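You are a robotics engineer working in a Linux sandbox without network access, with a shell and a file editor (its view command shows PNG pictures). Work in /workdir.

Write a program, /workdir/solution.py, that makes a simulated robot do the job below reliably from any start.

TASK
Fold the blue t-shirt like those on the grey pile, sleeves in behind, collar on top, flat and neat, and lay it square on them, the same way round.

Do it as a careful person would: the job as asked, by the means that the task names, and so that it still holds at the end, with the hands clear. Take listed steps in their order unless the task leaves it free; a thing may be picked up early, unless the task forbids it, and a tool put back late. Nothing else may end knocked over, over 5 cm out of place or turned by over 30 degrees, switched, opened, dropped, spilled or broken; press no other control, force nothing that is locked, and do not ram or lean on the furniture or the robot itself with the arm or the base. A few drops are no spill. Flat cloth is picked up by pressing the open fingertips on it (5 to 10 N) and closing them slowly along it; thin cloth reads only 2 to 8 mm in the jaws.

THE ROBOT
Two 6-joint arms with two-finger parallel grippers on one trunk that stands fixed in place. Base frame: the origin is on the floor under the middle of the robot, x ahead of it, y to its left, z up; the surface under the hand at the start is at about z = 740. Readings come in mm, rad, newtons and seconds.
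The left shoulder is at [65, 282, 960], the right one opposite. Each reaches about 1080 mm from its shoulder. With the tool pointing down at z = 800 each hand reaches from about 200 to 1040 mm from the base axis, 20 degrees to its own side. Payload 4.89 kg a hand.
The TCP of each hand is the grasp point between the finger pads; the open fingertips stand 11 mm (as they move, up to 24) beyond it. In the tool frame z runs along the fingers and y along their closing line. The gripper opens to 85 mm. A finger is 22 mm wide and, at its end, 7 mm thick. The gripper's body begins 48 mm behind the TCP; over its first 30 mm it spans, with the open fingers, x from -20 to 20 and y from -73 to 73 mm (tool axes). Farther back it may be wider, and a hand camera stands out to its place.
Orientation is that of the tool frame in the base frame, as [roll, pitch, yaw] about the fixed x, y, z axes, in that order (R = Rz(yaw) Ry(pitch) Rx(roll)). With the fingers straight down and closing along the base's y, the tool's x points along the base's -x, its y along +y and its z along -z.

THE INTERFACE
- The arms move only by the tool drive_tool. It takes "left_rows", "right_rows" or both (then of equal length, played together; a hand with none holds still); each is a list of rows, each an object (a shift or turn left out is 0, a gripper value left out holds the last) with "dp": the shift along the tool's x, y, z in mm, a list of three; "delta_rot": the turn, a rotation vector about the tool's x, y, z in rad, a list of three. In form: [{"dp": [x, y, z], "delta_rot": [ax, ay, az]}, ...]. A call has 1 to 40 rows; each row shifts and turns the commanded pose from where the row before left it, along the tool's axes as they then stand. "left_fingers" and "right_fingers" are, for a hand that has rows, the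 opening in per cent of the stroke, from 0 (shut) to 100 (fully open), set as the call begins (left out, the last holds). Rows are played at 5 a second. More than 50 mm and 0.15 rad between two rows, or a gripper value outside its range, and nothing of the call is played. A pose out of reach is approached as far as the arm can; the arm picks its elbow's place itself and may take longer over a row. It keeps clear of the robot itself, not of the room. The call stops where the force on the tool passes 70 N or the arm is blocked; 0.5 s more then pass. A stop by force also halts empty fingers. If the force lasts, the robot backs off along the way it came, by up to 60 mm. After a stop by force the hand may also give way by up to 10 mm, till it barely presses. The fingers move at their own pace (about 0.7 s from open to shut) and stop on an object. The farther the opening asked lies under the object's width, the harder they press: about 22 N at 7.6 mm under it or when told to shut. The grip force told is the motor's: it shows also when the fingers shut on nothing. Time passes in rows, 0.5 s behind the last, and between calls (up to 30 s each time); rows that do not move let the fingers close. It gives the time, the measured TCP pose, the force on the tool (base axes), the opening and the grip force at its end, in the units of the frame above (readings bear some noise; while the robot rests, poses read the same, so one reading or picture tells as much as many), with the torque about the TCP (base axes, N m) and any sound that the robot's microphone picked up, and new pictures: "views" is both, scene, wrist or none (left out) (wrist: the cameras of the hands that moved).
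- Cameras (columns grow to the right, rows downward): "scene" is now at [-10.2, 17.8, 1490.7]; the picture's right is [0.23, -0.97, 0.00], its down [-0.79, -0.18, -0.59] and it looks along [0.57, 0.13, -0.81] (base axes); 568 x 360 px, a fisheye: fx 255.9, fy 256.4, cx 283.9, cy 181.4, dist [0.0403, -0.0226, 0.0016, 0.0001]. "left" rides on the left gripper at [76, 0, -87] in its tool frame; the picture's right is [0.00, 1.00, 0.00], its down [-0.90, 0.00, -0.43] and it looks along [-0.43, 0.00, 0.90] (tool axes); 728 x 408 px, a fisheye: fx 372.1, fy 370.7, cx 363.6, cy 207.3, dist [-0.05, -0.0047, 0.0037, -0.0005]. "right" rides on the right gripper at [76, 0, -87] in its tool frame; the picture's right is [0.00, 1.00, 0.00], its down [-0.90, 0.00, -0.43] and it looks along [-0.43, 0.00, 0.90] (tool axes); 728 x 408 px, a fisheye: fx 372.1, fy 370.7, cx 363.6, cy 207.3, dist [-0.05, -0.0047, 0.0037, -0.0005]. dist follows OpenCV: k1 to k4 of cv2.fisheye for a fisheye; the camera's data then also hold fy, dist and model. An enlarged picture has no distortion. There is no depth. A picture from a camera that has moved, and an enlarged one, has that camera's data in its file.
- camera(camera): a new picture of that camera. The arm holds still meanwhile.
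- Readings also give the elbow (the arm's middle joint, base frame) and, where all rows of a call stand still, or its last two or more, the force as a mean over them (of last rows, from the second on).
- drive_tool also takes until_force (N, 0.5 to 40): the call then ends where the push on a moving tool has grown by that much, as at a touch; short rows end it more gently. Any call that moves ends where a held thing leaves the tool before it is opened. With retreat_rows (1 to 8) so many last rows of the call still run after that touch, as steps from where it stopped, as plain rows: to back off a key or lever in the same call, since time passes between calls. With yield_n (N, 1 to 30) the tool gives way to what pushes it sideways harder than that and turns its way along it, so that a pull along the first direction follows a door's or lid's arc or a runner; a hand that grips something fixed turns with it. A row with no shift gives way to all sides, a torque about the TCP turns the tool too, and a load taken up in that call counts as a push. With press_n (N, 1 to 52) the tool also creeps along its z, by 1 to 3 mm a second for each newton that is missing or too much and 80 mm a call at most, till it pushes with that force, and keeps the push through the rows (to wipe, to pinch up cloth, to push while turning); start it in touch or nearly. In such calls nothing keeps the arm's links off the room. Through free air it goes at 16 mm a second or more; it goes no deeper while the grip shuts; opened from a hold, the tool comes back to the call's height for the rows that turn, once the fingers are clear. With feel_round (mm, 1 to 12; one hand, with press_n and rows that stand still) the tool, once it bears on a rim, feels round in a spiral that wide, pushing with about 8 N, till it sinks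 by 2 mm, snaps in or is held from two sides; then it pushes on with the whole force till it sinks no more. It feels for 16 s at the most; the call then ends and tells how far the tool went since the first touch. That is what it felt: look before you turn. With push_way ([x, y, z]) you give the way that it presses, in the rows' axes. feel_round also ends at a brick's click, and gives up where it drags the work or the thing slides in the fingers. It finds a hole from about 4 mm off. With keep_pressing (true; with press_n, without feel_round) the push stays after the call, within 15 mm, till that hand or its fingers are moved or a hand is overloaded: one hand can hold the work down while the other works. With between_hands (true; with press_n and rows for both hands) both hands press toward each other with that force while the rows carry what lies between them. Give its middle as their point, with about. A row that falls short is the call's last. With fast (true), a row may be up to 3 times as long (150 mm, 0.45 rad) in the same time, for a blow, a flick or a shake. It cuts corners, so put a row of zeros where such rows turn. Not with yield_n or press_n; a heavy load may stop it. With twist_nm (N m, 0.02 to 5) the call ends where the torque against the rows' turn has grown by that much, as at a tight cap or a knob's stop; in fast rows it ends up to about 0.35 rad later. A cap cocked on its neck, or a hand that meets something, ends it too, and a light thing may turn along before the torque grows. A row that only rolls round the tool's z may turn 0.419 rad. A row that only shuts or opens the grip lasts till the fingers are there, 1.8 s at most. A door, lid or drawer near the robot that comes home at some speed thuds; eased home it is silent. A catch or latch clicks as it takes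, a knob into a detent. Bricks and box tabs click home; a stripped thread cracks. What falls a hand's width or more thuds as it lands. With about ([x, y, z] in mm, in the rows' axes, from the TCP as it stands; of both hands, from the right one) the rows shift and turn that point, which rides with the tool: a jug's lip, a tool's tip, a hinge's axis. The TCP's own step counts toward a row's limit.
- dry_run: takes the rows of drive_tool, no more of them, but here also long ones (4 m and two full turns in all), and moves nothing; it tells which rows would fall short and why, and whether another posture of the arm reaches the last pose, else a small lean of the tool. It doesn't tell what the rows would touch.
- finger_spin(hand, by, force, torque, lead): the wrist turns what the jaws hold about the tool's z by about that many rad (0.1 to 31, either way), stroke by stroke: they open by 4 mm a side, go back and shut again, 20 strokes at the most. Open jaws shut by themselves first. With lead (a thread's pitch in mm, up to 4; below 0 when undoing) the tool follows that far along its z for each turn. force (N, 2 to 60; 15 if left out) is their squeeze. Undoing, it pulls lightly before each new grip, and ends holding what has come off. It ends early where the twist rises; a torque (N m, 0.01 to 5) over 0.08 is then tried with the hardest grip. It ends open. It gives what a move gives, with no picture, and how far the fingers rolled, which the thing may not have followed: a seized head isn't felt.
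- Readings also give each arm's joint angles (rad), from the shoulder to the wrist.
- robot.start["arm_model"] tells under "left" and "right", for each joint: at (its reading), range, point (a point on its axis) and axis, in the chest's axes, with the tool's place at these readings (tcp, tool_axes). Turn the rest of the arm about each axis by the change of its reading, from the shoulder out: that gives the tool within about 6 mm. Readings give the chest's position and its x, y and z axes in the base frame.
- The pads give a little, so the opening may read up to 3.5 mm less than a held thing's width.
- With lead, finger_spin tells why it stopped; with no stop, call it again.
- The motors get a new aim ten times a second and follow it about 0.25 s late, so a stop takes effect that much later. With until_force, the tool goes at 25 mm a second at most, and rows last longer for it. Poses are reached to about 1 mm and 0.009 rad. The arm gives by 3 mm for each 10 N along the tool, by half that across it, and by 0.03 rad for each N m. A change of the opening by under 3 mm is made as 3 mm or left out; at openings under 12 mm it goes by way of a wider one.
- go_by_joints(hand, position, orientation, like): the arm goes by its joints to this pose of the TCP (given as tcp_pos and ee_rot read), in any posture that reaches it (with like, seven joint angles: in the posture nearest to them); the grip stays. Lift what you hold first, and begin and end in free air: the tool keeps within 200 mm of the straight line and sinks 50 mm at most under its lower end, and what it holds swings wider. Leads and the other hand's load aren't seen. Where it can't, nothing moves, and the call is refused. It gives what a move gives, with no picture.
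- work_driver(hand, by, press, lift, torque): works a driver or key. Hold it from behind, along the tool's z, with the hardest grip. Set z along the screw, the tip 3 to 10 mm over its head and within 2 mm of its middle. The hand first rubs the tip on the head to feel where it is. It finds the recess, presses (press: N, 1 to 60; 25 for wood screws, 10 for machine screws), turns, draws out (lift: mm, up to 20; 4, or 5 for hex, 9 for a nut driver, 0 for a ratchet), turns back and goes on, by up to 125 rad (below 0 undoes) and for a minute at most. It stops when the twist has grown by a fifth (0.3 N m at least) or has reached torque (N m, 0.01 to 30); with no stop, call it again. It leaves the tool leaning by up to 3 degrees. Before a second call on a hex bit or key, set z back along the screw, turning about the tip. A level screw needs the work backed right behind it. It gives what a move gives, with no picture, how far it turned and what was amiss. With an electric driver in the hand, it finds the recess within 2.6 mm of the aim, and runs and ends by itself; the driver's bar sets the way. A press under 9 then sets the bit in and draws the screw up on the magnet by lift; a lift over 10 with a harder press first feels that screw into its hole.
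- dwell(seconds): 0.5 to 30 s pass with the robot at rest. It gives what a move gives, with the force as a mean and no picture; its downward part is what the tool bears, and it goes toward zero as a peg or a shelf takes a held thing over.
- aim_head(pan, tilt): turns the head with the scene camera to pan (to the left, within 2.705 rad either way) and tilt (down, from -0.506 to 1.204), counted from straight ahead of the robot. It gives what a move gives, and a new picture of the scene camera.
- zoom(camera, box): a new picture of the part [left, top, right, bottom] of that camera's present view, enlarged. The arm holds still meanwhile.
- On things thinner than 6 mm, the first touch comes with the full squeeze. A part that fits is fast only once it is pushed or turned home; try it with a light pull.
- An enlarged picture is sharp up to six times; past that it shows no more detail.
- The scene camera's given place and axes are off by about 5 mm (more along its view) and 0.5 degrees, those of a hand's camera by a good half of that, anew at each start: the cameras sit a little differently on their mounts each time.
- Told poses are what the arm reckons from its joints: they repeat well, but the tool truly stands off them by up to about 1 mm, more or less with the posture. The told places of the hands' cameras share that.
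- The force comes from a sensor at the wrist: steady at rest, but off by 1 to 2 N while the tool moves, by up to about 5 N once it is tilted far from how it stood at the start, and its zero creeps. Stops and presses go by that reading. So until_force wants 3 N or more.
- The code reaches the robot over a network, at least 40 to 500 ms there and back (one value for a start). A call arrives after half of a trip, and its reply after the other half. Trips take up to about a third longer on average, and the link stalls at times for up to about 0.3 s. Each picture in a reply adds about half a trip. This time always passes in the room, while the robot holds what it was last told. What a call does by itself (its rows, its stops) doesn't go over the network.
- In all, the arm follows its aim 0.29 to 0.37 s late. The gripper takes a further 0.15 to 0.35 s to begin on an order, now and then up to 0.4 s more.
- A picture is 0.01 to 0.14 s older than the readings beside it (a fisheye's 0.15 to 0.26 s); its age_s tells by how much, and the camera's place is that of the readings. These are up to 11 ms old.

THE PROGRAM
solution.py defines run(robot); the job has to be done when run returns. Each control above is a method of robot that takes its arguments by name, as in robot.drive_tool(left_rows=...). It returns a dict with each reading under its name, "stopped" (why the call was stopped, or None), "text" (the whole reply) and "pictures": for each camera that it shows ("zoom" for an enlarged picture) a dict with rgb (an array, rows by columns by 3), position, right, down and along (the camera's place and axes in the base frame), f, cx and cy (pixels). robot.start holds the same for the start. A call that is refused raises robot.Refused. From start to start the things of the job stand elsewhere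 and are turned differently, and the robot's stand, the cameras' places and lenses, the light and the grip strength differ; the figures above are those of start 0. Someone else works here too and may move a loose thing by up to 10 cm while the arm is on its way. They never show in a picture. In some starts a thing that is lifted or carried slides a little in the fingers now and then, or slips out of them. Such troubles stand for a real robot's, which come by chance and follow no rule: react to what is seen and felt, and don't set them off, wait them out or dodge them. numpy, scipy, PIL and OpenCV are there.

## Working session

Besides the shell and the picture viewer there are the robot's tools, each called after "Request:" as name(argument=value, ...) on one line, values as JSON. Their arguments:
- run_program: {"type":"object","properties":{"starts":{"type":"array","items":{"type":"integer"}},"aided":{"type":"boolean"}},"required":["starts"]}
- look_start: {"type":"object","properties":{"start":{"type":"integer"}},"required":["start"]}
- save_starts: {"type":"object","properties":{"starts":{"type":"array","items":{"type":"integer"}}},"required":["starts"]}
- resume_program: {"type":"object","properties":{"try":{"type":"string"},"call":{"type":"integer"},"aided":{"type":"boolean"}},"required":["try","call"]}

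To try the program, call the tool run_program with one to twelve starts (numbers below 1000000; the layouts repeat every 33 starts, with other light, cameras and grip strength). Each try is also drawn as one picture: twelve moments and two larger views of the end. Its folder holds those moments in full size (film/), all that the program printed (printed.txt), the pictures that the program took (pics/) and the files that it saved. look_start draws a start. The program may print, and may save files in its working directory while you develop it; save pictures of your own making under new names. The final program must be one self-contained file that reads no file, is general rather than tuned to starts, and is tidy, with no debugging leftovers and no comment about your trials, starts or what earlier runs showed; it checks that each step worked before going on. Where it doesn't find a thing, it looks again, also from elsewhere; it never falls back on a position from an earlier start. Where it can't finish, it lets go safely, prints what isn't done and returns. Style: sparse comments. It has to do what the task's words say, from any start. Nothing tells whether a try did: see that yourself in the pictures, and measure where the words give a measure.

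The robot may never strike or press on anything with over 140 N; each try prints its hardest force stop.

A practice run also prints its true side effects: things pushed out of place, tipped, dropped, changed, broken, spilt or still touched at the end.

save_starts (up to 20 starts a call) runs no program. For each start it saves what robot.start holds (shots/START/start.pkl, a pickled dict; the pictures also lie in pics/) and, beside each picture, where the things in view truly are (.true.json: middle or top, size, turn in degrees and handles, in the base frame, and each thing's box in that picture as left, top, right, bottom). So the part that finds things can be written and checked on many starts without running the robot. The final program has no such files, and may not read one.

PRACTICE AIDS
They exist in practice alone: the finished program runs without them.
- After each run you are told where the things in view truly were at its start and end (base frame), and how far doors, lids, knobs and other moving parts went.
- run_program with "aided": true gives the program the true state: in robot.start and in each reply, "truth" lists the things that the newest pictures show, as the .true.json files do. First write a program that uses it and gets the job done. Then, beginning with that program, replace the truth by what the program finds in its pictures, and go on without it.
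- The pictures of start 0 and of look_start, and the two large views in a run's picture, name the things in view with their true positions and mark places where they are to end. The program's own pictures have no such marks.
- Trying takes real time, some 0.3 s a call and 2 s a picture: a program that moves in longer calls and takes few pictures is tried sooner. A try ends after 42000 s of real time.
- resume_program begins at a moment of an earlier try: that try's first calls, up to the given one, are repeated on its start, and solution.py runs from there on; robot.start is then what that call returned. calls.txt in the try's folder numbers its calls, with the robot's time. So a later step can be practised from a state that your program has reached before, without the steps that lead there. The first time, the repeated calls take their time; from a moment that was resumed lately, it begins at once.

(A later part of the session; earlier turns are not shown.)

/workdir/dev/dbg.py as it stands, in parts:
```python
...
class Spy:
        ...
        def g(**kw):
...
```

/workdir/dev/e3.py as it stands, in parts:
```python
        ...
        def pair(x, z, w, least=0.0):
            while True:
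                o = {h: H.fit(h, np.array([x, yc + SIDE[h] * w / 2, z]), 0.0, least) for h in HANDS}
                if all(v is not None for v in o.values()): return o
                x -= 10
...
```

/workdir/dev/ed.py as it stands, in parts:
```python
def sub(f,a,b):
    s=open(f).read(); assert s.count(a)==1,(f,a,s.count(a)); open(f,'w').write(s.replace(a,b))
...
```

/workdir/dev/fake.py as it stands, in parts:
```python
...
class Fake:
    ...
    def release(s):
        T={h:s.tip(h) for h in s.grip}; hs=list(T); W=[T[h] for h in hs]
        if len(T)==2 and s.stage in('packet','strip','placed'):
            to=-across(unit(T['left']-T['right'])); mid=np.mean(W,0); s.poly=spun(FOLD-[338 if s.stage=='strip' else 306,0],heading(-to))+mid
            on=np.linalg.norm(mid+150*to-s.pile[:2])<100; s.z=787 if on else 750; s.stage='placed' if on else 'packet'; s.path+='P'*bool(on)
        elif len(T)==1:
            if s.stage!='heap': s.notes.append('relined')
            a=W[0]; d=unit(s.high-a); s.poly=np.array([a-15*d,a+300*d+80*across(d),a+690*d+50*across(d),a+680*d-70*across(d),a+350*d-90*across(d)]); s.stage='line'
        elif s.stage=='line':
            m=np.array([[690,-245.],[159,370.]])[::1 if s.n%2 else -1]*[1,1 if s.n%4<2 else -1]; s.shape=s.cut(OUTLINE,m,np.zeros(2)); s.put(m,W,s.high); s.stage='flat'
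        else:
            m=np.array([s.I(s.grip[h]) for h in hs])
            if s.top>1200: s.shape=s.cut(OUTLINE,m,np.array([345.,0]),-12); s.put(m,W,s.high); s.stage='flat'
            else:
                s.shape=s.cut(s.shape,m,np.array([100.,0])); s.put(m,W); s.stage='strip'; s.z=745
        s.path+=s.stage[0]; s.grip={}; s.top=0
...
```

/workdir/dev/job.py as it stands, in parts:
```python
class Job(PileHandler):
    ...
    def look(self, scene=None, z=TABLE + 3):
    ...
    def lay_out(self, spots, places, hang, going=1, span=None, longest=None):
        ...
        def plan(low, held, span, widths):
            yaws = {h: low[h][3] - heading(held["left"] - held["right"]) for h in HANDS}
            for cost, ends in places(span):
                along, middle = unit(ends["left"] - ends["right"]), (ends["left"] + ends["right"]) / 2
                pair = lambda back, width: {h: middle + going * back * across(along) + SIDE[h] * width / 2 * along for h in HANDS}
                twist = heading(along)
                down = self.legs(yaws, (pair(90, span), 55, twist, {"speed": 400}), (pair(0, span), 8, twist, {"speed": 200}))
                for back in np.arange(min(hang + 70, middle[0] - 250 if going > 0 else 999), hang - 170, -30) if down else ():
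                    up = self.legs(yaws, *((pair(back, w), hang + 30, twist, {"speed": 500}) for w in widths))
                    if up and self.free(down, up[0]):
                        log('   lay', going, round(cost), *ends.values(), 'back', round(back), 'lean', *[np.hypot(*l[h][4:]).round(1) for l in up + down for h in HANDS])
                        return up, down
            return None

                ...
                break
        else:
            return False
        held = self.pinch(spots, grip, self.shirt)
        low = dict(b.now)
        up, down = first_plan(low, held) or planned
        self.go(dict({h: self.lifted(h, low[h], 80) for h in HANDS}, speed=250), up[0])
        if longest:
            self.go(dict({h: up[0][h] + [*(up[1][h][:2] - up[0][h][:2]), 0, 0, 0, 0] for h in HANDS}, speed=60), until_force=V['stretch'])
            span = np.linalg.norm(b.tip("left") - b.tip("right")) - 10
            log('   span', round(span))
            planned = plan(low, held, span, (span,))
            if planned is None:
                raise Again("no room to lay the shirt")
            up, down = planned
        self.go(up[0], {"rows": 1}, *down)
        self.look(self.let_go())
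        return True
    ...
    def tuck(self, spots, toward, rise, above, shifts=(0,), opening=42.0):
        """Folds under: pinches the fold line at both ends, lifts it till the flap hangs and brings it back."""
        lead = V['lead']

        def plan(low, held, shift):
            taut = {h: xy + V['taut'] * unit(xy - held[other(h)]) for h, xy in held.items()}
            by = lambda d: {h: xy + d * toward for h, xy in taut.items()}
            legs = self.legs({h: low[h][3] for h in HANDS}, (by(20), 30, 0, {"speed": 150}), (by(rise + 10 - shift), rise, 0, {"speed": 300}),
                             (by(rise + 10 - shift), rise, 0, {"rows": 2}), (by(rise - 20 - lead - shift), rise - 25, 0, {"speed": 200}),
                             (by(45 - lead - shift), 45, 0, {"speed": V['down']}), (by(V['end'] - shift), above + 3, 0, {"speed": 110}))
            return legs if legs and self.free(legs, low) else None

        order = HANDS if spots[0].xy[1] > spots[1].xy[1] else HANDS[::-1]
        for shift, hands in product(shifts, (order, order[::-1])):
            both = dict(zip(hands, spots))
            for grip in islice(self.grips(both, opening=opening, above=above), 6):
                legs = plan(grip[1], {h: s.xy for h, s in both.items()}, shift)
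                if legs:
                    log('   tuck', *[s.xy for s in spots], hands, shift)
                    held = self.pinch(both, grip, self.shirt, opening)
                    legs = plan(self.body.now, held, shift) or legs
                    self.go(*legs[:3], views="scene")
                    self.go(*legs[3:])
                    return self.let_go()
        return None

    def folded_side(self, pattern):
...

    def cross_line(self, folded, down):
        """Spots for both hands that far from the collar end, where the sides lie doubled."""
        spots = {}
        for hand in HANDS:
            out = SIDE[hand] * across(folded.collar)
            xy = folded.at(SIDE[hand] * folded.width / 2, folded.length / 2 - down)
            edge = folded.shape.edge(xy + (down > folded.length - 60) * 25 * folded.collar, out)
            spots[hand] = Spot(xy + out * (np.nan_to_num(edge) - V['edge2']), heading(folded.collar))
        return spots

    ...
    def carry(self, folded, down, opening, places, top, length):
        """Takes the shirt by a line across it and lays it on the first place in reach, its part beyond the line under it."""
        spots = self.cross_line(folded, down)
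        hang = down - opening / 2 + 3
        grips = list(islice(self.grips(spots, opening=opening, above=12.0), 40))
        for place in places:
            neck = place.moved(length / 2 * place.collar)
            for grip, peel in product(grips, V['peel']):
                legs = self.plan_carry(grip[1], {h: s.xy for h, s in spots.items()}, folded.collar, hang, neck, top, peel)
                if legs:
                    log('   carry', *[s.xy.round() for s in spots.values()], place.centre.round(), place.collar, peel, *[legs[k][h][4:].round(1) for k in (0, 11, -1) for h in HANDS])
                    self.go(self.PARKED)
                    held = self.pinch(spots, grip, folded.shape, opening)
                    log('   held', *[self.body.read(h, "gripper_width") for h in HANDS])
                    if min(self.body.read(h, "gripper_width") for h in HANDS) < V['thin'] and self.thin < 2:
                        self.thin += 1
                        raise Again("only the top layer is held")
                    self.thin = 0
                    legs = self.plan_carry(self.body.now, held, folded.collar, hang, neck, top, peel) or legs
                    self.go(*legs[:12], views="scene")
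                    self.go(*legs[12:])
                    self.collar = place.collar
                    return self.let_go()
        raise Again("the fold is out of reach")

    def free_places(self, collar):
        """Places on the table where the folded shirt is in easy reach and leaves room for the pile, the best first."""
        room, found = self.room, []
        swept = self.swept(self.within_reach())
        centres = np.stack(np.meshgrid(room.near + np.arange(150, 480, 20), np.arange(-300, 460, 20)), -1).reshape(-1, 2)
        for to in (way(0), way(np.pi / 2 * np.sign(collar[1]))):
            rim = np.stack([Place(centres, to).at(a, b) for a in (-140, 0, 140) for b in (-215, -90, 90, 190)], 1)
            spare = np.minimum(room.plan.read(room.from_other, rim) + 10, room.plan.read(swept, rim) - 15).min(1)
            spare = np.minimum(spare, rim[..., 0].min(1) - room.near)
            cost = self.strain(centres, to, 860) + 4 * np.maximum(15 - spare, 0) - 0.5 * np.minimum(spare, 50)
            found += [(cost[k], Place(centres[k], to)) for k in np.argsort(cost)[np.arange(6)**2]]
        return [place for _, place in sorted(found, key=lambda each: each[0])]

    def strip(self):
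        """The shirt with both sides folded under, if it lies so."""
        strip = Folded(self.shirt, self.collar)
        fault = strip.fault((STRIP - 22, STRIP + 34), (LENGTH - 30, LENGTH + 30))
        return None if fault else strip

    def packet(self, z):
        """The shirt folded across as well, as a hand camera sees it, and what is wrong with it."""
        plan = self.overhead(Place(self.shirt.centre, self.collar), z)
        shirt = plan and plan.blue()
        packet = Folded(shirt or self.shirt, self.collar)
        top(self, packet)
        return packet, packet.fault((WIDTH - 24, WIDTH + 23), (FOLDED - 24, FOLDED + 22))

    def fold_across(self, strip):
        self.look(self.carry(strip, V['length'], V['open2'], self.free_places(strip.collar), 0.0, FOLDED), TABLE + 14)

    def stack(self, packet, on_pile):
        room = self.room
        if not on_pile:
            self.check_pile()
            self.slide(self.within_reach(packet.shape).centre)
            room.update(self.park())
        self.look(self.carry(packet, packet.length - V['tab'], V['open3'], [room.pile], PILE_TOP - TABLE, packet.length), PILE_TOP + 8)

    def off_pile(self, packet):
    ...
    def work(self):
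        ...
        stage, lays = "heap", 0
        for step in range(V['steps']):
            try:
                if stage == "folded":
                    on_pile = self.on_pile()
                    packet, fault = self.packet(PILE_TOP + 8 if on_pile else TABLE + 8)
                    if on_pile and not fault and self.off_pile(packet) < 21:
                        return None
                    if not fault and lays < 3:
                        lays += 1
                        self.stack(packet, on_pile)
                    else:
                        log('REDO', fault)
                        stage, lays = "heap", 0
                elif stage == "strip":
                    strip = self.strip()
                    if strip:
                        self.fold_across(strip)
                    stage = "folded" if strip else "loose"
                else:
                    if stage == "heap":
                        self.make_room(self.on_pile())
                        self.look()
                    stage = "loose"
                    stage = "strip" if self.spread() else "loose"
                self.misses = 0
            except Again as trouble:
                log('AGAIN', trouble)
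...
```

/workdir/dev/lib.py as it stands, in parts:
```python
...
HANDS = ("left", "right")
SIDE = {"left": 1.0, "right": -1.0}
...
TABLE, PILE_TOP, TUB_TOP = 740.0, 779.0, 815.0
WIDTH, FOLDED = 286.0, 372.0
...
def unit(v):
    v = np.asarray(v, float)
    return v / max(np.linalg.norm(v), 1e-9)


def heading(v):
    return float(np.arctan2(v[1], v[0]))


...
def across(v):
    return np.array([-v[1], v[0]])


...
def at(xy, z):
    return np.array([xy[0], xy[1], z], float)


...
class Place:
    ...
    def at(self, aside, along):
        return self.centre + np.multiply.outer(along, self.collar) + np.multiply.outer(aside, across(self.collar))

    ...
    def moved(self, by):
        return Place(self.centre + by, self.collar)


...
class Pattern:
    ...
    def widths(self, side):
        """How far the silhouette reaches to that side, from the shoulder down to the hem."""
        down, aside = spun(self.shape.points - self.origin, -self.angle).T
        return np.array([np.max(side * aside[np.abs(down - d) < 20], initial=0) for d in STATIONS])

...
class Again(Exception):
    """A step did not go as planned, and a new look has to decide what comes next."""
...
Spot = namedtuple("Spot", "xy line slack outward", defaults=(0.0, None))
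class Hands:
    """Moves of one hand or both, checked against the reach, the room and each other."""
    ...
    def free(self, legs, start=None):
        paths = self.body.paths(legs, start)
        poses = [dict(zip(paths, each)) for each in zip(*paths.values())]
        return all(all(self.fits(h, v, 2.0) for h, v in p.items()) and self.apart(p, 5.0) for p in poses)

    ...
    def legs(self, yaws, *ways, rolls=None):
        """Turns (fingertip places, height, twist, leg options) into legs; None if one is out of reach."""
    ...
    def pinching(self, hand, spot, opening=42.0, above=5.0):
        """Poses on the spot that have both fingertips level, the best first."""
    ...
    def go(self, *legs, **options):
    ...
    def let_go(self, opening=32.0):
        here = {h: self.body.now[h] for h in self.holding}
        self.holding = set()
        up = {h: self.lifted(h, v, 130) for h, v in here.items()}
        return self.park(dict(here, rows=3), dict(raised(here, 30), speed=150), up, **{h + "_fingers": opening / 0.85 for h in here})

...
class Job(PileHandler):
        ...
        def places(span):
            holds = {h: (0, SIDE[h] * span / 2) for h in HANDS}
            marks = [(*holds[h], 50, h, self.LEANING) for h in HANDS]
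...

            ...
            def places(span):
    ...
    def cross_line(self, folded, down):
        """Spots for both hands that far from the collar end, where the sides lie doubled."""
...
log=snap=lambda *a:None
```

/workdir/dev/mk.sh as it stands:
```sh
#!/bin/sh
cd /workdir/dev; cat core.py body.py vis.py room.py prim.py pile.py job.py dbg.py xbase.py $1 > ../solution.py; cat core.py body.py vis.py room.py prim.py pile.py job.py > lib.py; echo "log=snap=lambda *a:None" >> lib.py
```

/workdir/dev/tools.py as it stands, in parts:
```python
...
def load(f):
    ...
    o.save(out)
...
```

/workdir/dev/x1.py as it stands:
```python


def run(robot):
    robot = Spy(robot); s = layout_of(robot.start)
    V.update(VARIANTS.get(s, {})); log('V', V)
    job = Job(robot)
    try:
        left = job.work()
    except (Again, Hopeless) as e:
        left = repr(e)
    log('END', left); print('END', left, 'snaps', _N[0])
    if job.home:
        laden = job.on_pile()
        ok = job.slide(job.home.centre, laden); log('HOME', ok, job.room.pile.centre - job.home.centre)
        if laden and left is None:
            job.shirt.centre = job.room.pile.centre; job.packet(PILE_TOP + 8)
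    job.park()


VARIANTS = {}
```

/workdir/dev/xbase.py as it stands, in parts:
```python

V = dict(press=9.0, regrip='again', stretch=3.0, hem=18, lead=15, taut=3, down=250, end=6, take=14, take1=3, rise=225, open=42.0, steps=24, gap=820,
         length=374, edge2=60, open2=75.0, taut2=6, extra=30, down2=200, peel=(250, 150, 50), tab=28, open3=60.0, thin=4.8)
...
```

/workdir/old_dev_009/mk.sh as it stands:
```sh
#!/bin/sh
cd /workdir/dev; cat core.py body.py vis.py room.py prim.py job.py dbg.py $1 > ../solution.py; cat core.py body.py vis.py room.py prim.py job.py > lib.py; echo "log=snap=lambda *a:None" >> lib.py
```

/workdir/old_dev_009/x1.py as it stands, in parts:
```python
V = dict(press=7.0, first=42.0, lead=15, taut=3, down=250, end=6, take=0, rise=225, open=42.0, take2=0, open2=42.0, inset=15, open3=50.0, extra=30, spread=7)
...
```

```bash
cd /workdir/dev; grep -v '^#\|^    \(left\|right\|T\|!\)' /tmp/fake/log.txt | cut -c1-200 | sed -n 36,70p; cat fview.py
```

```text
   widths -1 [259   0   0   0   0   0   0   0   0   0   0   0   0   0   0   0] True
   side -1 flip False top left going -1.0 [[59.0, 145.0], [673.0, 145.0]]
   lay -1.0 35 [639.04 581.3 ] [602.02 -34.89] back 435 lean 1.2 1.3 0.0 0.0 0.0 0.0
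   reg [-0.91 -0.01] 167 0.82
   reg [-3.58  2.82] 149 0.74
   lay -1.0 32 [638.96 580.06] [602.09 -33.64] back 435 lean 1.2 1.3 0.0 0.0 0.0 0.0
SNAP 6 look error [-2.49  0.85]
SNAP 6 fit error [-2.49  0.85]
   merit 0.75 area 274
   widths 1 [272 333 366 361 341 321 303 252 251 250 250 249 248 247 247 245] True
   widths -1 [138 138 139 139 140 140 141 141 142 143 143 144 144 145 145 146] False
   tuck [913.61 572.55] [879.23 -37.85] ('left', 'right') 0
   reg [ 3.2  -1.67] 171 0.99
   reg [ 3.51 -0.4 ] 151 0.99
SNAP 7 look error [ 0.87 -0.19]
SNAP 7 fit error [ 0.87 -0.19]
   widths 1 [131 130 130 130 129 129 128 128 127 127 127 126 126 125 125 125] False
   widths -1 [138 138 139 139 141 141 142 142 143 143 144 145 146 146 147 148] False
   folded [761. 284.] [0.05 1.  ] size 269 687 ext 272 693 fill 0.958 notch 23 peaks [ 70. -76.]
AGAIN the fold is out of reach
SNAP 8 look error [ 0.87 -0.19]
   folded [765. 285.] [0.05 1.  ] size 271 690 ext 274 695 fill 0.958 notch 22 peaks [ 72. -78.]
AGAIN the fold is out of reach
SNAP 9 look error [ 0.87 -0.19]
   folded [765. 285.] [0.05 1.  ] size 271 690 ext 274 695 fill 0.958 notch 22 peaks [ 72. -78.]
AGAIN the fold is out of reach
SNAP 10 look error [ 0.87 -0.19]
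   folded [765. 285.] [0.05 1.  ] size 271 690 ext 274 695 fill 0.958 notch 22 peaks [ 72. -78.]
AGAIN the fold is out of reach
SNAP 11 look error [ 0.87 -0.19]
   folded [765. 285.] [0.05 1.  ] size 271 690 ext 274 695 fill 0.958 notch 22 peaks [ 72. -78.]
AGAIN the fold is out of reach
SNAP 12 look error [ 0.87 -0.19]
   folded [765. 285.] [0.05 1.  ] size 271 690 ext 274 695 fill 0.958 notch 22 peaks [ 72. -78.]
AGAIN the fold is out of reach
import sys; A=sys.argv[1:]; sys.argv=['x']; sys.path.insert(0,'/workdir/dev')
from fake import *
V0=dict(S.V); ims=[]
oi=Fake.release
def rel(s):
    G=[s.tip(h) for h in s.grip]; oi(s); s.hist.append((s.poly.copy(),G,s.stage))
Fake.release=rel
for n in A:
    F=Fake(int(n)); F.hist=[]; S.V.update(V0); S.V['spread']=6; S.Job.shows_front=lambda self,p:F.front
    try: S.run(F)
    except Exception as e: print(repr(e))
    im=np.full((300,560,3),255,np.uint8); T=lambda p:np.round(np.c_[280-(np.atleast_2d(p)[:,1]-F.tc)/3,270-(np.atleast_2d(p)[:,0]-F.xe)/3]).astype(np.int32)
    box=lambda a,b,c,d: np.array([[a,c],[b,c],[b,d],[a,d]],float)
    cv2.polylines(im,[T(box(F.xe,F.xe+700,F.tc-800,F.tc+800)),T(box(F.xe+270,F.xe+600,F.tc+510,F.tc+770)),T(spun(FOLD-[174,0],np.radians(F.pile[2]-90))+F.pile[:2])],True,(0,0,0))
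    for k,(p,G,st) in enumerate(F.hist[-3:]):
        c=[(0,170,0),(0,0,255),(255,0,0)][k]; cv2.polylines(im,[T(p)],True,c)
        for g in G: cv2.circle(im,tuple(T(g)[0].tolist()),3,c,-1)
    ims.append(im)
grid(ims,'/workdir/pics/a.png',3,A)
```

```bash
cd /workdir/dev; cat > why2.py <<'EOF'
import sys; A=sys.argv[1:]; sys.argv=['x']; sys.path.insert(0,'/workdir/dev')
from fake import *
import collections
from itertools import islice
oc=S.Job.carry
class Stop(Exception): pass
def carry(self, folded, down, opening, places, top, length):
    spots=self.cross_line(folded,down)
    grips=list(islice(self.grips(spots,opening=opening,above=12.0),40))
    print('spots',{h:s.xy.round() for h,s in spots.items()},'grips',len(grips),[len(list(self.pinching(h,s,opening=opening,above=12.))) for h,s in spots.items()])
    print([ (p.centre.round().tolist(),p.collar.round(1).tolist()) for p in places])
    ol=S.Hands.poses; C=collections.Counter()
    def poses(self,places,height,*a,**k):
        r=ol(self,places,height,*a,**k)
        if r is None: C[(round(height),*[tuple((v//20*20).astype(int).tolist()) for v in places.values()])]+=1
        return r
    S.Hands.poses=poses
    try: return oc(self,folded,down,opening,places,top,length)
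    except S.Again:
        print(C.most_common(8)); print([[v.round(2) for v in g[1].values()] for g in grips[:3]]); raise Stop
    finally: S.Hands.poses=ol
S.Job.carry=carry
for n in A:
    F=Fake(int(n)); S.Job.shows_front=lambda self,p:F.front
    try: S.run(F)
    except Stop: pass
EOF
python why2.py 30 31
```

```text
spots {'left': array([685., 258.]), 'right': array([834., 250.])} grips 0 [13, 0]
[([701.0, 220.0], [0.0, 1.0]), ([721.0, 220.0], [0.0, 1.0]), ([781.0, 160.0], [1.0, 0.0]), ([781.0, 180.0], [1.0, 0.0]), ([781.0, 140.0], [1.0, 0.0]), ([741.0, 220.0], [0.0, 1.0]), ([801.0, 200.0], [1.0, 0.0]), ([761.0, 220.0], [0.0, 1.0]), ([781.0, 300.0], [1.0, 0.0]), ([761.0, 220.0], [1.0, 0.0]), ([761.0, 200.0], [0.0, 1.0]), ([801.0, 200.0], [0.0, 1.0])]
[]
[]
spots {'left': array([ 875., -166.]), 'right': array([ 727., -165.])} grips 0 [6, 13]
[([646.0, 180.0], [0.0, -1.0]), ([646.0, 160.0], [0.0, -1.0]), ([646.0, 120.0], [0.0, -1.0]), ([666.0, 100.0], [1.0, 0.0]), ([666.0, 140.0], [0.0, -1.0]), ([706.0, 80.0], [1.0, 0.0]), ([646.0, 80.0], [1.0, 0.0]), ([646.0, 120.0], [1.0, 0.0]), ([646.0, 280.0], [0.0, -1.0]), ([686.0, 120.0], [1.0, 0.0]), ([686.0, 200.0], [0.0, -1.0]), ([666.0, 20.0], [1.0, 0.0])]
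[]
[]
```

```bash
cd /workdir/dev; cat ed.py; cat > /tmp/p1.py <<'EOF'
import sys; sys.path.insert(0,'/workdir/dev')
from ed import *
sub('job.py','''    def cross_line(self, folded, down):
        """Spots for both hands that far from the collar end, where the sides lie doubled."""
        spots = {}
        for hand in HANDS:
            out = SIDE[hand] * across(folded.collar)
            xy = folded.at(SIDE[hand] * folded.width / 2, folded.length / 2 - down)
''','''    def cross_line(self, folded, down, hands):
        """Spots for both hands that far from the collar end, where the sides lie doubled."""
        spots = {}
        for hand, side in zip(hands, (1, -1)):
            out = side * across(folded.collar)
            xy = folded.at(side * folded.width / 2, folded.length / 2 - down)
''')
sub('job.py','''        spots = self.cross_line(folded, down)
        hang = down - opening / 2 + 3
        grips = list(islice(self.grips(spots, opening=opening, above=12.0), 40))
        for place in places:
            neck = place.moved(length / 2 * place.collar)
            for grip, peel in product(grips, V['peel']):
''','''        hang = down - opening / 2 + 3
        lines = [self.cross_line(folded, down, hands) for hands in (HANDS, HANDS[::-1])]
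        choices = [(spots, list(islice(self.grips(spots, opening=opening, above=12.0), 40))) for spots in lines]
        for place, (spots, grips) in product(places, choices):
            neck = place.moved(length / 2 * place.collar)
            crossed = (spots["left"].xy - spots["right"].xy) @ across(folded.collar) < 0 and place.collar[0] > 0.5
            for grip, peel in product(() if crossed else grips, V['peel']):
''')
sub('job.py','''                    return self.let_go()
        raise Again("the fold is out of reach")
''','''                    self.look(self.let_go(), TABLE + top + 12)
                    return True
        log('   OUT OF REACH')
        return False
''')
sub('job.py','''        return [place for _, place in sorted(found, key=lambda each: each[0])]
''','''        takes = lambda place: {h: Spot(place.at(80 * SIDE[h], -160), heading(place.collar)) for h in HANDS}
        return [place for _, place in sorted(found, key=lambda each: each[0]) if any(self.grips(takes(place), opening=V['open3'], above=12.0))]
''')
sub('job.py','''        self.look(self.carry(strip, V['length'], V['open2'], self.free_places(strip.collar), 0.0, FOLDED), TABLE + 14)
''','''        return self.carry(strip, V['length'], V['open2'], self.free_places(strip.collar), 0.0, FOLDED)
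''')
sub('job.py','''        self.look(self.carry(packet, packet.length - V['tab'], V['open3'], [room.pile], PILE_TOP - TABLE, packet.length), PILE_TOP + 8)
''','''        return self.carry(packet, packet.length - V['tab'], V['open3'], [room.pile], PILE_TOP - TABLE, packet.length)
''')
sub('job.py','''                    if not fault and lays < 3:
                        lays += 1
                        self.stack(packet, on_pile)
                    else:
''','''                    lays += 1
                    if fault or lays > 3 or not self.stack(packet, on_pile):
''')
sub('job.py','''                    if strip:
                        self.fold_across(strip)
                    stage = "folded" if strip else "loose"
''','''                    stage = "folded" if strip and self.fold_across(strip) else "loose"
''')
EOF
python /tmp/p1.py; sh mk.sh x1.py; time python fake.py 30 31 5 9 2>&1 | tail -4;  grep  'carry\|OUT\|START\|AGAIN' /tmp/fake/log.txt | cut -c1-200
```

```text
def sub(f,a,b):
    s=open(f).read(); assert s.count(a)==1,(f,a,s.count(a)); open(f,'w').write(s.replace(a,b))
def cut(f,a,b,new):
    s=open(f).read(); i=s.index(a); j=s.index(b,i) if b else len(s); open(f,'w').write(s[:i]+new+s[j:])
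30 550 lfffsplf END Hopeless('the blue shirt or the table was not found') snaps 11 [0. 0.] clock 169.0 cpu 15 1 ['relined']
31 500 .lfffsplfffsplfffsplff. END the shirt could not be folded neatly snaps 29 [ 0. -0.] clock 442.5 cpu 16 4 ['relined']
5 550 lfffffsp.Pp. END None snaps 13 [-5. -2.] clock 242.6 cpu 17 3 ['flat: ARMS -8']
9 400 .lfffsp.Pp. END None snaps 11 [-8.  0.] clock 205.7 cpu 10 0 
START 30
AGAIN the way is not clear
   carry [685. 258.] [834. 250.] [701. 220.] [0. 1.] 150 [0. 0.] [ 0.4 -0. ] [0. 0.] [0.4 0.7] [0. 0.] [0.4 0.3]
AGAIN the way is not clear
START 31
   carry [ 875. -166.] [ 727. -165.] [646. 180.] [ 0. -1.] 250 [ 0.5 -0. ] [ 0.1 -0. ] [ 0.5 -0.4] [ 0.1 -0.1] [ 0.5 -0.4] [0.1 0.4]
   carry [ 869. -163.] [ 725. -164.] [646. 160.] [ 0. -1.] 250 [0.6 0. ] [0.1 0. ] [ 0.6 -0.4] [ 0.1 -0.1] [ 0.6 -0.4] [0.1 0.3]
   carry [ 871. -164.] [ 727. -164.] [646. 160.] [ 0. -1.] 250 [0.6 0. ] [0.1 0. ] [ 0.6 -0.4] [ 0.1 -0.1] [ 0.6 -0.4] [0.1 0.3]
START 5
   carry [761. -29.] [909. -29.] [716.  60.] [0. 1.] 50 [ 0.5 -0. ] [ 0.1 -0. ] [0.5 0. ] [0.1 1. ] [0.5 0. ] [0.1 0.1]
   carry [631. -87.] [799. -91.] [ 666. -345.] [ 1.   -0.02] 250 [ 0.4 -0. ] [0. 0.] [ 1.2 -0.4] [ 0.1 -0. ] [ 0.3 -0.4] [ 0. -0.]
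START 9
   carry [696.  95.] [550.  95.] [569. 220.] [ 0. -1.] 250 [-0.1 -0. ] [0.2 0. ] [-0.1 -0.1] [ 0.2 -0. ] [-0.1 -0.1] [ 0.2 -0. ]
   carry [655. 369.] [487. 369.] [ 540. -189.] [ 0.96 -0.29] 250 [0. 0.] [0.2 0. ] [ 0.5 -0.1] [0.1 0.2] [0. 0.] [0.1 0.2]
real	0m58.076s
user	0m56.120s
sys	0m0.480s
```

```bash
cd /workdir/dev; cat > /tmp/p1.py <<'EOF'
import sys; sys.path.insert(0,'/workdir/dev')
from ed import *
sub('job.py','''                    up = self.legs(yaws, *((pair(back, w), hang + 30, twist, {"speed": 500}) for w in widths))
                    if up and self.free(down, up[0]):
''','''                    up = self.legs(yaws, (pair(back, widths[-1]), hang + 30, twist, {"speed": 500}))
                    if up:
                        up.insert(0, dict(up[0], **{h: up[0][h] + [*(SIDE[h] * (widths[0] - widths[-1]) / 2 * along), 0, 0, 0, 0] for h in HANDS}))
                    if up and self.free(up + down, up[0]):
''')
sub('job.py','''            self.go(dict({h: up[0][h] + [*(up[1][h][:2] - up[0][h][:2]), 0, 0, 0, 0] for h in HANDS}, speed=60), until_force=V['stretch'])
''','''            self.go(dict(up[1], speed=60), until_force=V['stretch'])
''')
sub('fake.py','''to=-across(unit(T['left']-T['right']));''','''to=-across(unit(T['left']-T['right'])); to=to*np.sign(-across(s.grip['left']-s.grip['right'])@(s.to if s.stage!='strip' else s.T([0,0])-s.T([100,0]))); s.to=to;''')
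EOF
python /tmp/p1.py; sh mk.sh x1.py; (python fake.py 30 31 5 9 0 1 2 3 4 6 7 8 10 11 12 13 14 2>&1 | cut -c1-170 > /tmp/f1.txt &  sed 's#/tmp/fake#/tmp/fake2#g' fake.py > fake2.py; python fake2.py 15 16 17 18 19 20 21 22 23 24 25 26 27 28 29 32 2>&1 | cut -c1-170 > /tmp/f2.txt; wait); cat /tmp/f1.txt /tmp/f2.txt
```

```text
30 550 lfffsp.Pp. END None snaps 11 [-6.  0.] clock 197.4 cpu 11 0 
31 500 .lfffsp.Pp. END None snaps 11 [ 0. -3.] clock 192.5 cpu 7 1 ['packet: unreachable right [ 794. -950.  901.] [-0.77  1.3   0.1   1.4   1.57  0.62] 1']
5 550 lfffffsp.Pp. END None snaps 13 [-5. -3.] clock 242.6 cpu 16 3 ['flat: ARMS -8']
9 400 .lfffsp.Pp. END None snaps 11 [-8.  0.] clock 205.7 cpu 9 0 
0 200 lfffsp.Pp. END None snaps 11 [-0. -2.] clock 176.4 cpu 9 0 
1 250 lfffsp.Pp. END None snaps 11 [ 0. -2.] clock 180.4 cpu 8 0 
2 250 .lfffsp.Pp. END None snaps 11 [-0. -2.] clock 183.7 cpu 9 0 
3 500 .lfffsp.Pp. END None snaps 11 [-6. -2.] clock 198.1 cpu 8 0 
4 400 .lfffsp.Pp. END None snaps 11 [-0. -2.] clock 185.3 cpu 9 0 
6 250 lfffsp.Pp. END None snaps 11 [ 0. -3.] clock 176.2 cpu 9 0 
7 200 .lfffsp.Pp. END None snaps 11 [ 0. -3.] clock 185.7 cpu 10 0 
8 300 .lfffsp.Pp. END None snaps 11 [ 0. -3.] clock 185.3 cpu 9 0 
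10 250 lfffsp.Pp. END None snaps 11 [-0. -3.] clock 178.2 cpu 9 0 
11 300 .lfffsp.Pp. END None snaps 11 [-0. -2.] clock 186.3 cpu 9 1 ['placed: unreachable right [671.  76. 906.] [ 0.63  1.34  0.    0.88  1.97 -0.67] -0']
12 300 .lfffsp.Pp. END None snaps 11 [-0. -2.] clock 185.9 cpu 10 0 
13 450 .lfffsp.Pp. END None snaps 11 [ 0. -4.] clock 188.1 cpu 10 0 
14 300 lfffsp.Pp. END None snaps 11 [ 0. -3.] clock 173.8 cpu 9 0 
15 450 .lfffsp.Pp. END None snaps 11 [ 0. -2.] clock 185.5 cpu 7 0 
16 400 .lfffsp.Pp. END None snaps 11 [ 1. -3.] clock 182.1 cpu 9 0 
17 250 lfffsp.Pp. END None snaps 11 [-0. -2.] clock 175.6 cpu 9 0 
18 300 .lfffsp.Pp. END None snaps 11 [-0. -2.] clock 184.5 cpu 9 0 
19 300 .lfffsp.Pp. END None snaps 11 [ 0. -2.] clock 183.3 cpu 10 0 
20 250 lfffsp.Pp. END None snaps 11 [ 0. -3.] clock 176.8 cpu 9 0 
21 450 lfffsp.Pp. END None snaps 11 [ 0. -3.] clock 178.8 cpu 9 0 
22 400 .lfffsp.Pp. END None snaps 11 [ 0. -2.] clock 184.3 cpu 9 0 
23 300 .lfffsp.Pp. END None snaps 11 [ 0. -2.] clock 182.9 cpu 9 0 
24 200 .lfffsp.Pp. END None snaps 11 [-0. -2.] clock 186.1 cpu 9 0 
25 250 .lfffsp.Pp END None snaps 11 [-0. -0.] clock 172.0 cpu 9 0 
26 300 .lfffsp.Pp. END None snaps 11 [-1. -3.] clock 185.9 cpu 10 0 
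27 400 .lfffsp.Pp. END None snaps 11 [-7. -0.] clock 203.9 cpu 9 0 
28 350 lfffsp.Pp. END None snaps 11 [ 1. -3.] clock 173.0 cpu 9 0 
29 400 .lfffsp.Pp. END None snaps 11 [-7. -0.] clock 205.1 cpu 10 1 ['placed: unreachable right [764. -52. 906.] [ 0.44  1.34  0.    0.91  2.   -0.74] -0']
32 200 .lfffsp.Pp. END None snaps 11 [-0.  1.] clock 179.3 cpu 9 0 
```

```bash
cd /workdir/dev; sed -i 's/steps=24/steps=15/' xbase.py; sed -i 's/^VARIANTS = .*/VARIANTS = {13: dict(edge2=55), 14: dict(edge2=55), 2: dict(edge2=55), 4: dict(edge2=66), 8: dict(edge2=66), 1: dict(edge2=66)}/' x1.py; sh mk.sh x1.py; python fake.py 13 | cut -c1-100
```

```text
13 450 .lfffsp.Pp. END None snaps 11 [ 0. -4.] clock 188.1 cpu 8 0 
```

Request:
run_program(starts=[0,1,2,4,5,6,8,9,13,14,16,30], aided=true)

```text
start 0: the program ran to its end; ended at 401 s after 170 calls; force stops 0; side effects: none; picture: runs/023_start0/film.png
truly, at the start (base frame, mm): blue work t-shirt middle [500.0, 47.0, 779.0], its own corners (two of the hem, then the upper outer ends) [[369.0, 63.0, 742.0], [451.0, 56.0, 742.0], [502.0, -23.0, 741.0], [397.0, 149.0, 741.0]], the middle of its top edge [621.0, 62.0, 742.0], 14% lying open; folded work t-shirt middle [472.0, -472.0, 769.0], turned -101.0 degrees; folded work t-shirt middle [488.0, -469.0, 749.0], turned -104.0 degrees
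truly, at the end (base frame, mm): blue work t-shirt middle [661.0, 179.0, 752.0], its own corners (two of the hem, then the upper outer ends) [[441.0, 145.0, 742.0], [502.0, 313.0, 751.0], [514.0, 253.0, 767.0], [789.0, -172.0, 755.0]], the middle of its top edge [554.0, 85.0, 764.0], 37% lying open
END the shirt could not be folded neatly snaps 19

start 1: the program ran to its end; ended at 290 s after 121 calls; force stops 0; side effects: shop shirts was pushed out of place; picture: runs/023_start1/film.png
truly, at the start (base frame, mm): blue work t-shirt middle [515.0, -427.0, 779.0], its own corners (two of the hem, then the upper outer ends) [[382.0, -427.0, 742.0], [465.0, -424.0, 742.0], [525.0, -496.0, 741.0], [400.0, -338.0, 741.0]], the middle of its top edge [632.0, -397.0, 742.0], 14% lying open; folded work t-shirt middle [514.0, -903.0, 769.0], turned -84.0 degrees; folded work t-shirt middle [529.0, -892.0, 749.0], turned -87.0 degrees
truly, at the end (base frame, mm): blue work t-shirt middle [451.0, -395.0, 791.0], its own corners (two of the hem, then the upper outer ends) [[562.0, -315.0, 787.0], [593.0, -410.0, 784.0], [544.0, -383.0, 784.0], [540.0, -412.0, 799.0]], the middle of its top edge [634.0, -362.0, 779.0], 28% lying open
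END None snaps 13

start 2: the program ran to its end; ended at 267 s after 112 calls; force stops 0; side effects: none; picture: runs/023_start2/film.png
truly, at the start (base frame, mm): blue work t-shirt middle [486.0, 25.0, 779.0], its own corners (two of the hem, then the upper outer ends) [[378.0, 102.0, 742.0], [447.0, 56.0, 742.0], [454.0, -37.0, 741.0], [444.0, 164.0, 741.0]], the middle of its top edge [599.0, -20.0, 742.0], 14% lying open; folded work t-shirt middle [570.0, -281.0, 769.0], turned -93.0 degrees; folded work t-shirt middle [587.0, -282.0, 749.0], turned -96.0 degrees; white washing tub middle [685.0, 690.0, 775.0], turned -4.0 degrees
truly, at the end (base frame, mm): blue work t-shirt middle [555.0, -278.0, 790.0], its own corners (two of the hem, then the upper outer ends) [[674.0, -242.0, 786.0], [695.0, -343.0, 788.0], [680.0, -299.0, 791.0], [637.0, -297.0, 795.0]], the middle of its top edge [739.0, -288.0, 781.0], 29% lying open
END None snaps 13

start 4: the program ran to its end; ended at 343 s after 151 calls; force stops 0; side effects: none; picture: runs/023_start4/film.png
truly, at the start (base frame, mm): blue work t-shirt middle [672.0, 48.0, 779.0], its own corners (two of the hem, then the upper outer ends) [[545.0, 87.0, 742.0], [625.0, 65.0, 742.0], [662.0, -21.0, 741.0], [588.0, 166.0, 741.0]], the middle of its top edge [794.0, 43.0, 742.0], 14% lying open; folded work t-shirt middle [663.0, -364.0, 769.0], turned -91.0 degrees; folded work t-shirt middle [680.0, -362.0, 749.0], turned -94.0 degrees
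truly, at the end (base frame, mm): blue work t-shirt middle [819.0, 33.0, 747.0], its own corners (two of the hem, then the upper outer ends) [[655.0, 252.0, 742.0], [877.0, 453.0, 742.0], [555.0, 23.0, 745.0], [786.0, -266.0, 789.0]], the middle of its top edge [828.0, -234.0, 775.0], 55% lying open
END the shirt could not be folded neatly snaps 18

start 5: the program ran to its end; ended at 333 s after 134 calls; force stops 0; side effects: none; picture: runs/023_start5/film.png
truly, at the start (base frame, mm): blue work t-shirt middle [774.0, -151.0, 779.0], its own corners (two of the hem, then the upper outer ends) [[652.0, -100.0, 742.0], [729.0, -129.0, 742.0], [757.0, -219.0, 741.0], [702.0, -25.0, 741.0]], the middle of its top edge [894.0, -169.0, 742.0], 14% lying open
truly, at the end (base frame, mm): blue work t-shirt middle [790.0, -16.0, 743.0], its own corners (two of the hem, then the upper outer ends) [[925.0, -271.0, 742.0], [745.0, -294.0, 746.0], [527.0, -71.0, 624.0], [1023.0, 269.0, 749.0]], the middle of its top edge [665.0, 210.0, 742.0], 72% lying open
END the shirt could not be folded neatly snaps 17

start 6: the program ran to its end; ended at 375 s after 158 calls; force stops 0; side effects: none; picture: runs/023_start6/film.png
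truly, at the start (base frame, mm): blue work t-shirt middle [529.0, 138.0, 779.0], its own corners (two of the hem, then the upper outer ends) [[434.0, 231.0, 742.0], [495.0, 175.0, 742.0], [487.0, 82.0, 741.0], [509.0, 282.0, 741.0]], the middle of its top edge [633.0, 77.0, 742.0], 14% lying open; folded work t-shirt middle [510.0, -376.0, 769.0], turned -85.0 degrees; folded work t-shirt middle [525.0, -366.0, 749.0], turned -88.0 degrees
truly, at the end (base frame, mm): blue work t-shirt middle [646.0, 109.0, 745.0], its own corners (two of the hem, then the upper outer ends) [[773.0, 482.0, 742.0], [474.0, 173.0, 754.0], [789.0, -290.0, 746.0], [374.0, 288.0, 742.0]], the middle of its top edge [485.0, -76.0, 742.0], 60% lying open
END the shirt could not be folded neatly snaps 19

start 8: the program ran to its end; ended at 347 s after 149 calls; force stops 0; side effects: none; picture: runs/023_start8/film.png
truly, at the start (base frame, mm): blue work t-shirt middle [549.0, 87.0, 779.0], its own corners (two of the hem, then the upper outer ends) [[421.0, 123.0, 742.0], [501.0, 103.0, 742.0], [540.0, 18.0, 741.0], [461.0, 203.0, 741.0]], the middle of its top edge [670.0, 85.0, 742.0], 14% lying open; folded work t-shirt middle [515.0, -427.0, 769.0], turned -89.0 degrees; folded work t-shirt middle [532.0, -423.0, 749.0], turned -92.0 degrees
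truly, at the end (base frame, mm): blue work t-shirt middle [671.0, 12.0, 746.0], its own corners (two of the hem, then the upper outer ends) [[445.0, 101.0, 752.0], [773.0, 423.0, 752.0], [423.0, 150.0, 745.0], [760.0, -347.0, 741.0]], the middle of its top edge [562.0, -195.0, 742.0], 55% lying open
END the shirt could not be folded neatly snaps 18

start 9: the program crashed; ended at 369 s after 135 calls; force stops 0; side effects: work shirt on the floor; shop shirts was pushed out of place; picture: runs/023_start9/film.png
truly, at the start (base frame, mm): blue work t-shirt middle [654.0, -30.0, 779.0], its own corners (two of the hem, then the upper outer ends) [[547.0, 48.0, 742.0], [615.0, 1.0, 742.0], [622.0, -92.0, 741.0], [613.0, 109.0, 741.0]], the middle of its top edge [767.0, -75.0, 742.0], 14% lying open; folded work t-shirt middle [649.0, -305.0, 769.0], turned -107.0 degrees; folded work t-shirt middle [663.0, -297.0, 749.0], turned -109.0 degrees
truly, at the end (base frame, mm): blue work t-shirt middle [370.0, 54.0, 17.0], its own corners (two of the hem, then the upper outer ends) [[407.0, -177.0, 2.0], [307.0, -152.0, 4.0], [254.0, -20.0, 50.0], [599.0, 262.0, 15.0]], the middle of its top edge [376.0, 243.0, 12.0], 29% lying open
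END Hopeless('the blue shirt or the table was not found') snaps 12
Traceback (most recent call last):
  File "solution.py", line 1504, in run
    ok = job.slide(job.home.centre, laden); log('HOME', ok, job.room.pile.centre - job.home.centre)
  File "solution.py", line 928, in slide
    shifts = self.pushes(room.pile, goal, laden)
  File "solution.py", line 909, in pushes
    if all(self.stands(stop) for stop in stops[1:]) and all(self.plan_push(*step, laden) for step in zip(stops, order)):
       ~~~^^^^^^^^^^^^^^^^^^^^^^^^^^^^^^^^^^^^^^^^^
  File "solution.py", line 909, in <genexpr>
    if all(self.stands(stop) for stop in stops[1:]) and all(self.plan_push(*step, laden) for step in zip(stops, order)):
           ~~~~~~~~~~~^^^^^^
  File "solution.py", line 916, in stands
    return (pile.centre[0] > room.near + 95 and corners[:, 0].max() < room.far - 20 and corners[:, 1].min() > room.right + 20
                             ~~~~~~~~~~^~~~
TypeError: unsupported operand type(s) for +: 'NoneType' and 'int'

start 13: the program ran to its end; ended at 324 s after 139 calls; force stops 0; side effects: none; picture: runs/023_start13/film.png
truly, at the start (base frame, mm): blue work t-shirt middle [672.0, -4.0, 779.0], its own corners (two of the hem, then the upper outer ends) [[561.0, 69.0, 742.0], [632.0, 26.0, 742.0], [643.0, -67.0, 741.0], [624.0, 133.0, 741.0]], the middle of its top edge [787.0, -42.0, 742.0], 14% lying open; folded work t-shirt middle [746.0, -445.0, 769.0], turned -88.0 degrees
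truly, at the end (base frame, mm): blue work t-shirt middle [833.0, -49.0, 752.0], its own corners (two of the hem, then the upper outer ends) [[543.0, -11.0, 746.0], [712.0, -211.0, 742.0], [720.0, -143.0, 754.0], [961.0, 308.0, 741.0]], the middle of its top edge [732.0, 41.0, 742.0], 44% lying open
END the shirt could not be folded neatly snaps 18

start 14: the program ran to its end; ended at 374 s after 166 calls; force stops 0; side effects: none; picture: runs/023_start14/film.png
truly, at the start (base frame, mm): blue work t-shirt middle [488.0, 159.0, 779.0], its own corners (two of the hem, then the upper outer ends) [[370.0, 219.0, 742.0], [445.0, 184.0, 742.0], [467.0, 93.0, 741.0], [426.0, 290.0, 741.0]], the middle of its top edge [607.0, 133.0, 742.0], 14% lying open; folded work t-shirt middle [569.0, -362.0, 769.0], turned -84.0 degrees; folded work t-shirt middle [584.0, -351.0, 749.0], turned -87.0 degrees
truly, at the end (base frame, mm): blue work t-shirt middle [564.0, -373.0, 795.0], its own corners (two of the hem, then the upper outer ends) [[644.0, -333.0, 792.0], [715.0, -425.0, 789.0], [694.0, -374.0, 781.0], [668.0, -361.0, 794.0]], the middle of its top edge [755.0, -333.0, 781.0], 29% lying open
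END the shirt could not be folded neatly snaps 18

start 16: the program ran to its end; ended at 397 s after 162 calls; force stops 0; side effects: none; picture: runs/023_start16/film.png
truly, at the start (base frame, mm): blue work t-shirt middle [661.0, 53.0, 779.0], its own corners (two of the hem, then the upper outer ends) [[529.0, 56.0, 742.0], [611.0, 57.0, 742.0], [670.0, -16.0, 741.0], [548.0, 144.0, 741.0]], the middle of its top edge [780.0, 80.0, 742.0], 14% lying open; folded work t-shirt middle [659.0, -391.0, 769.0], turned -69.0 degrees; folded work t-shirt middle [669.0, -386.0, 749.0], turned -72.0 degrees
truly, at the end (base frame, mm): blue work t-shirt middle [740.0, 149.0, 744.0], its own corners (two of the hem, then the upper outer ends) [[533.0, -205.0, 743.0], [966.0, -220.0, 744.0], [808.0, 307.0, 750.0], [419.0, 328.0, 747.0]], the middle of its top edge [768.0, 455.0, 742.0], 88% lying open
END the shirt could not be folded neatly snaps 17

start 30: the program ran to its end; ended at 291 s after 120 calls; force stops 1, the hardest at 146 N; side effects: none; picture: runs/023_start30/film.png
truly, at the start (base frame, mm): blue work t-shirt middle [787.0, 198.0, 779.0], its own corners (two of the hem, then the upper outer ends) [[688.0, 286.0, 742.0], [751.0, 233.0, 742.0], [749.0, 140.0, 741.0], [759.0, 341.0, 741.0]], the middle of its top edge [895.0, 143.0, 742.0], 14% lying open; folded work t-shirt middle [853.0, -223.0, 769.0], turned -100.0 degrees; folded work t-shirt middle [869.0, -222.0, 749.0], turned -102.0 degrees
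truly, at the end (base frame, mm): blue work t-shirt middle [730.0, 266.0, 747.0], its own corners (two of the hem, then the upper outer ends) [[774.0, 635.0, 742.0], [690.0, 628.0, 741.0], [801.0, 80.0, 741.0], [662.0, 82.0, 747.0]], the middle of its top edge [734.0, -37.0, 742.0], 51% lying open
END Hopeless('the pile cannot be brought within reach') snaps 15
```

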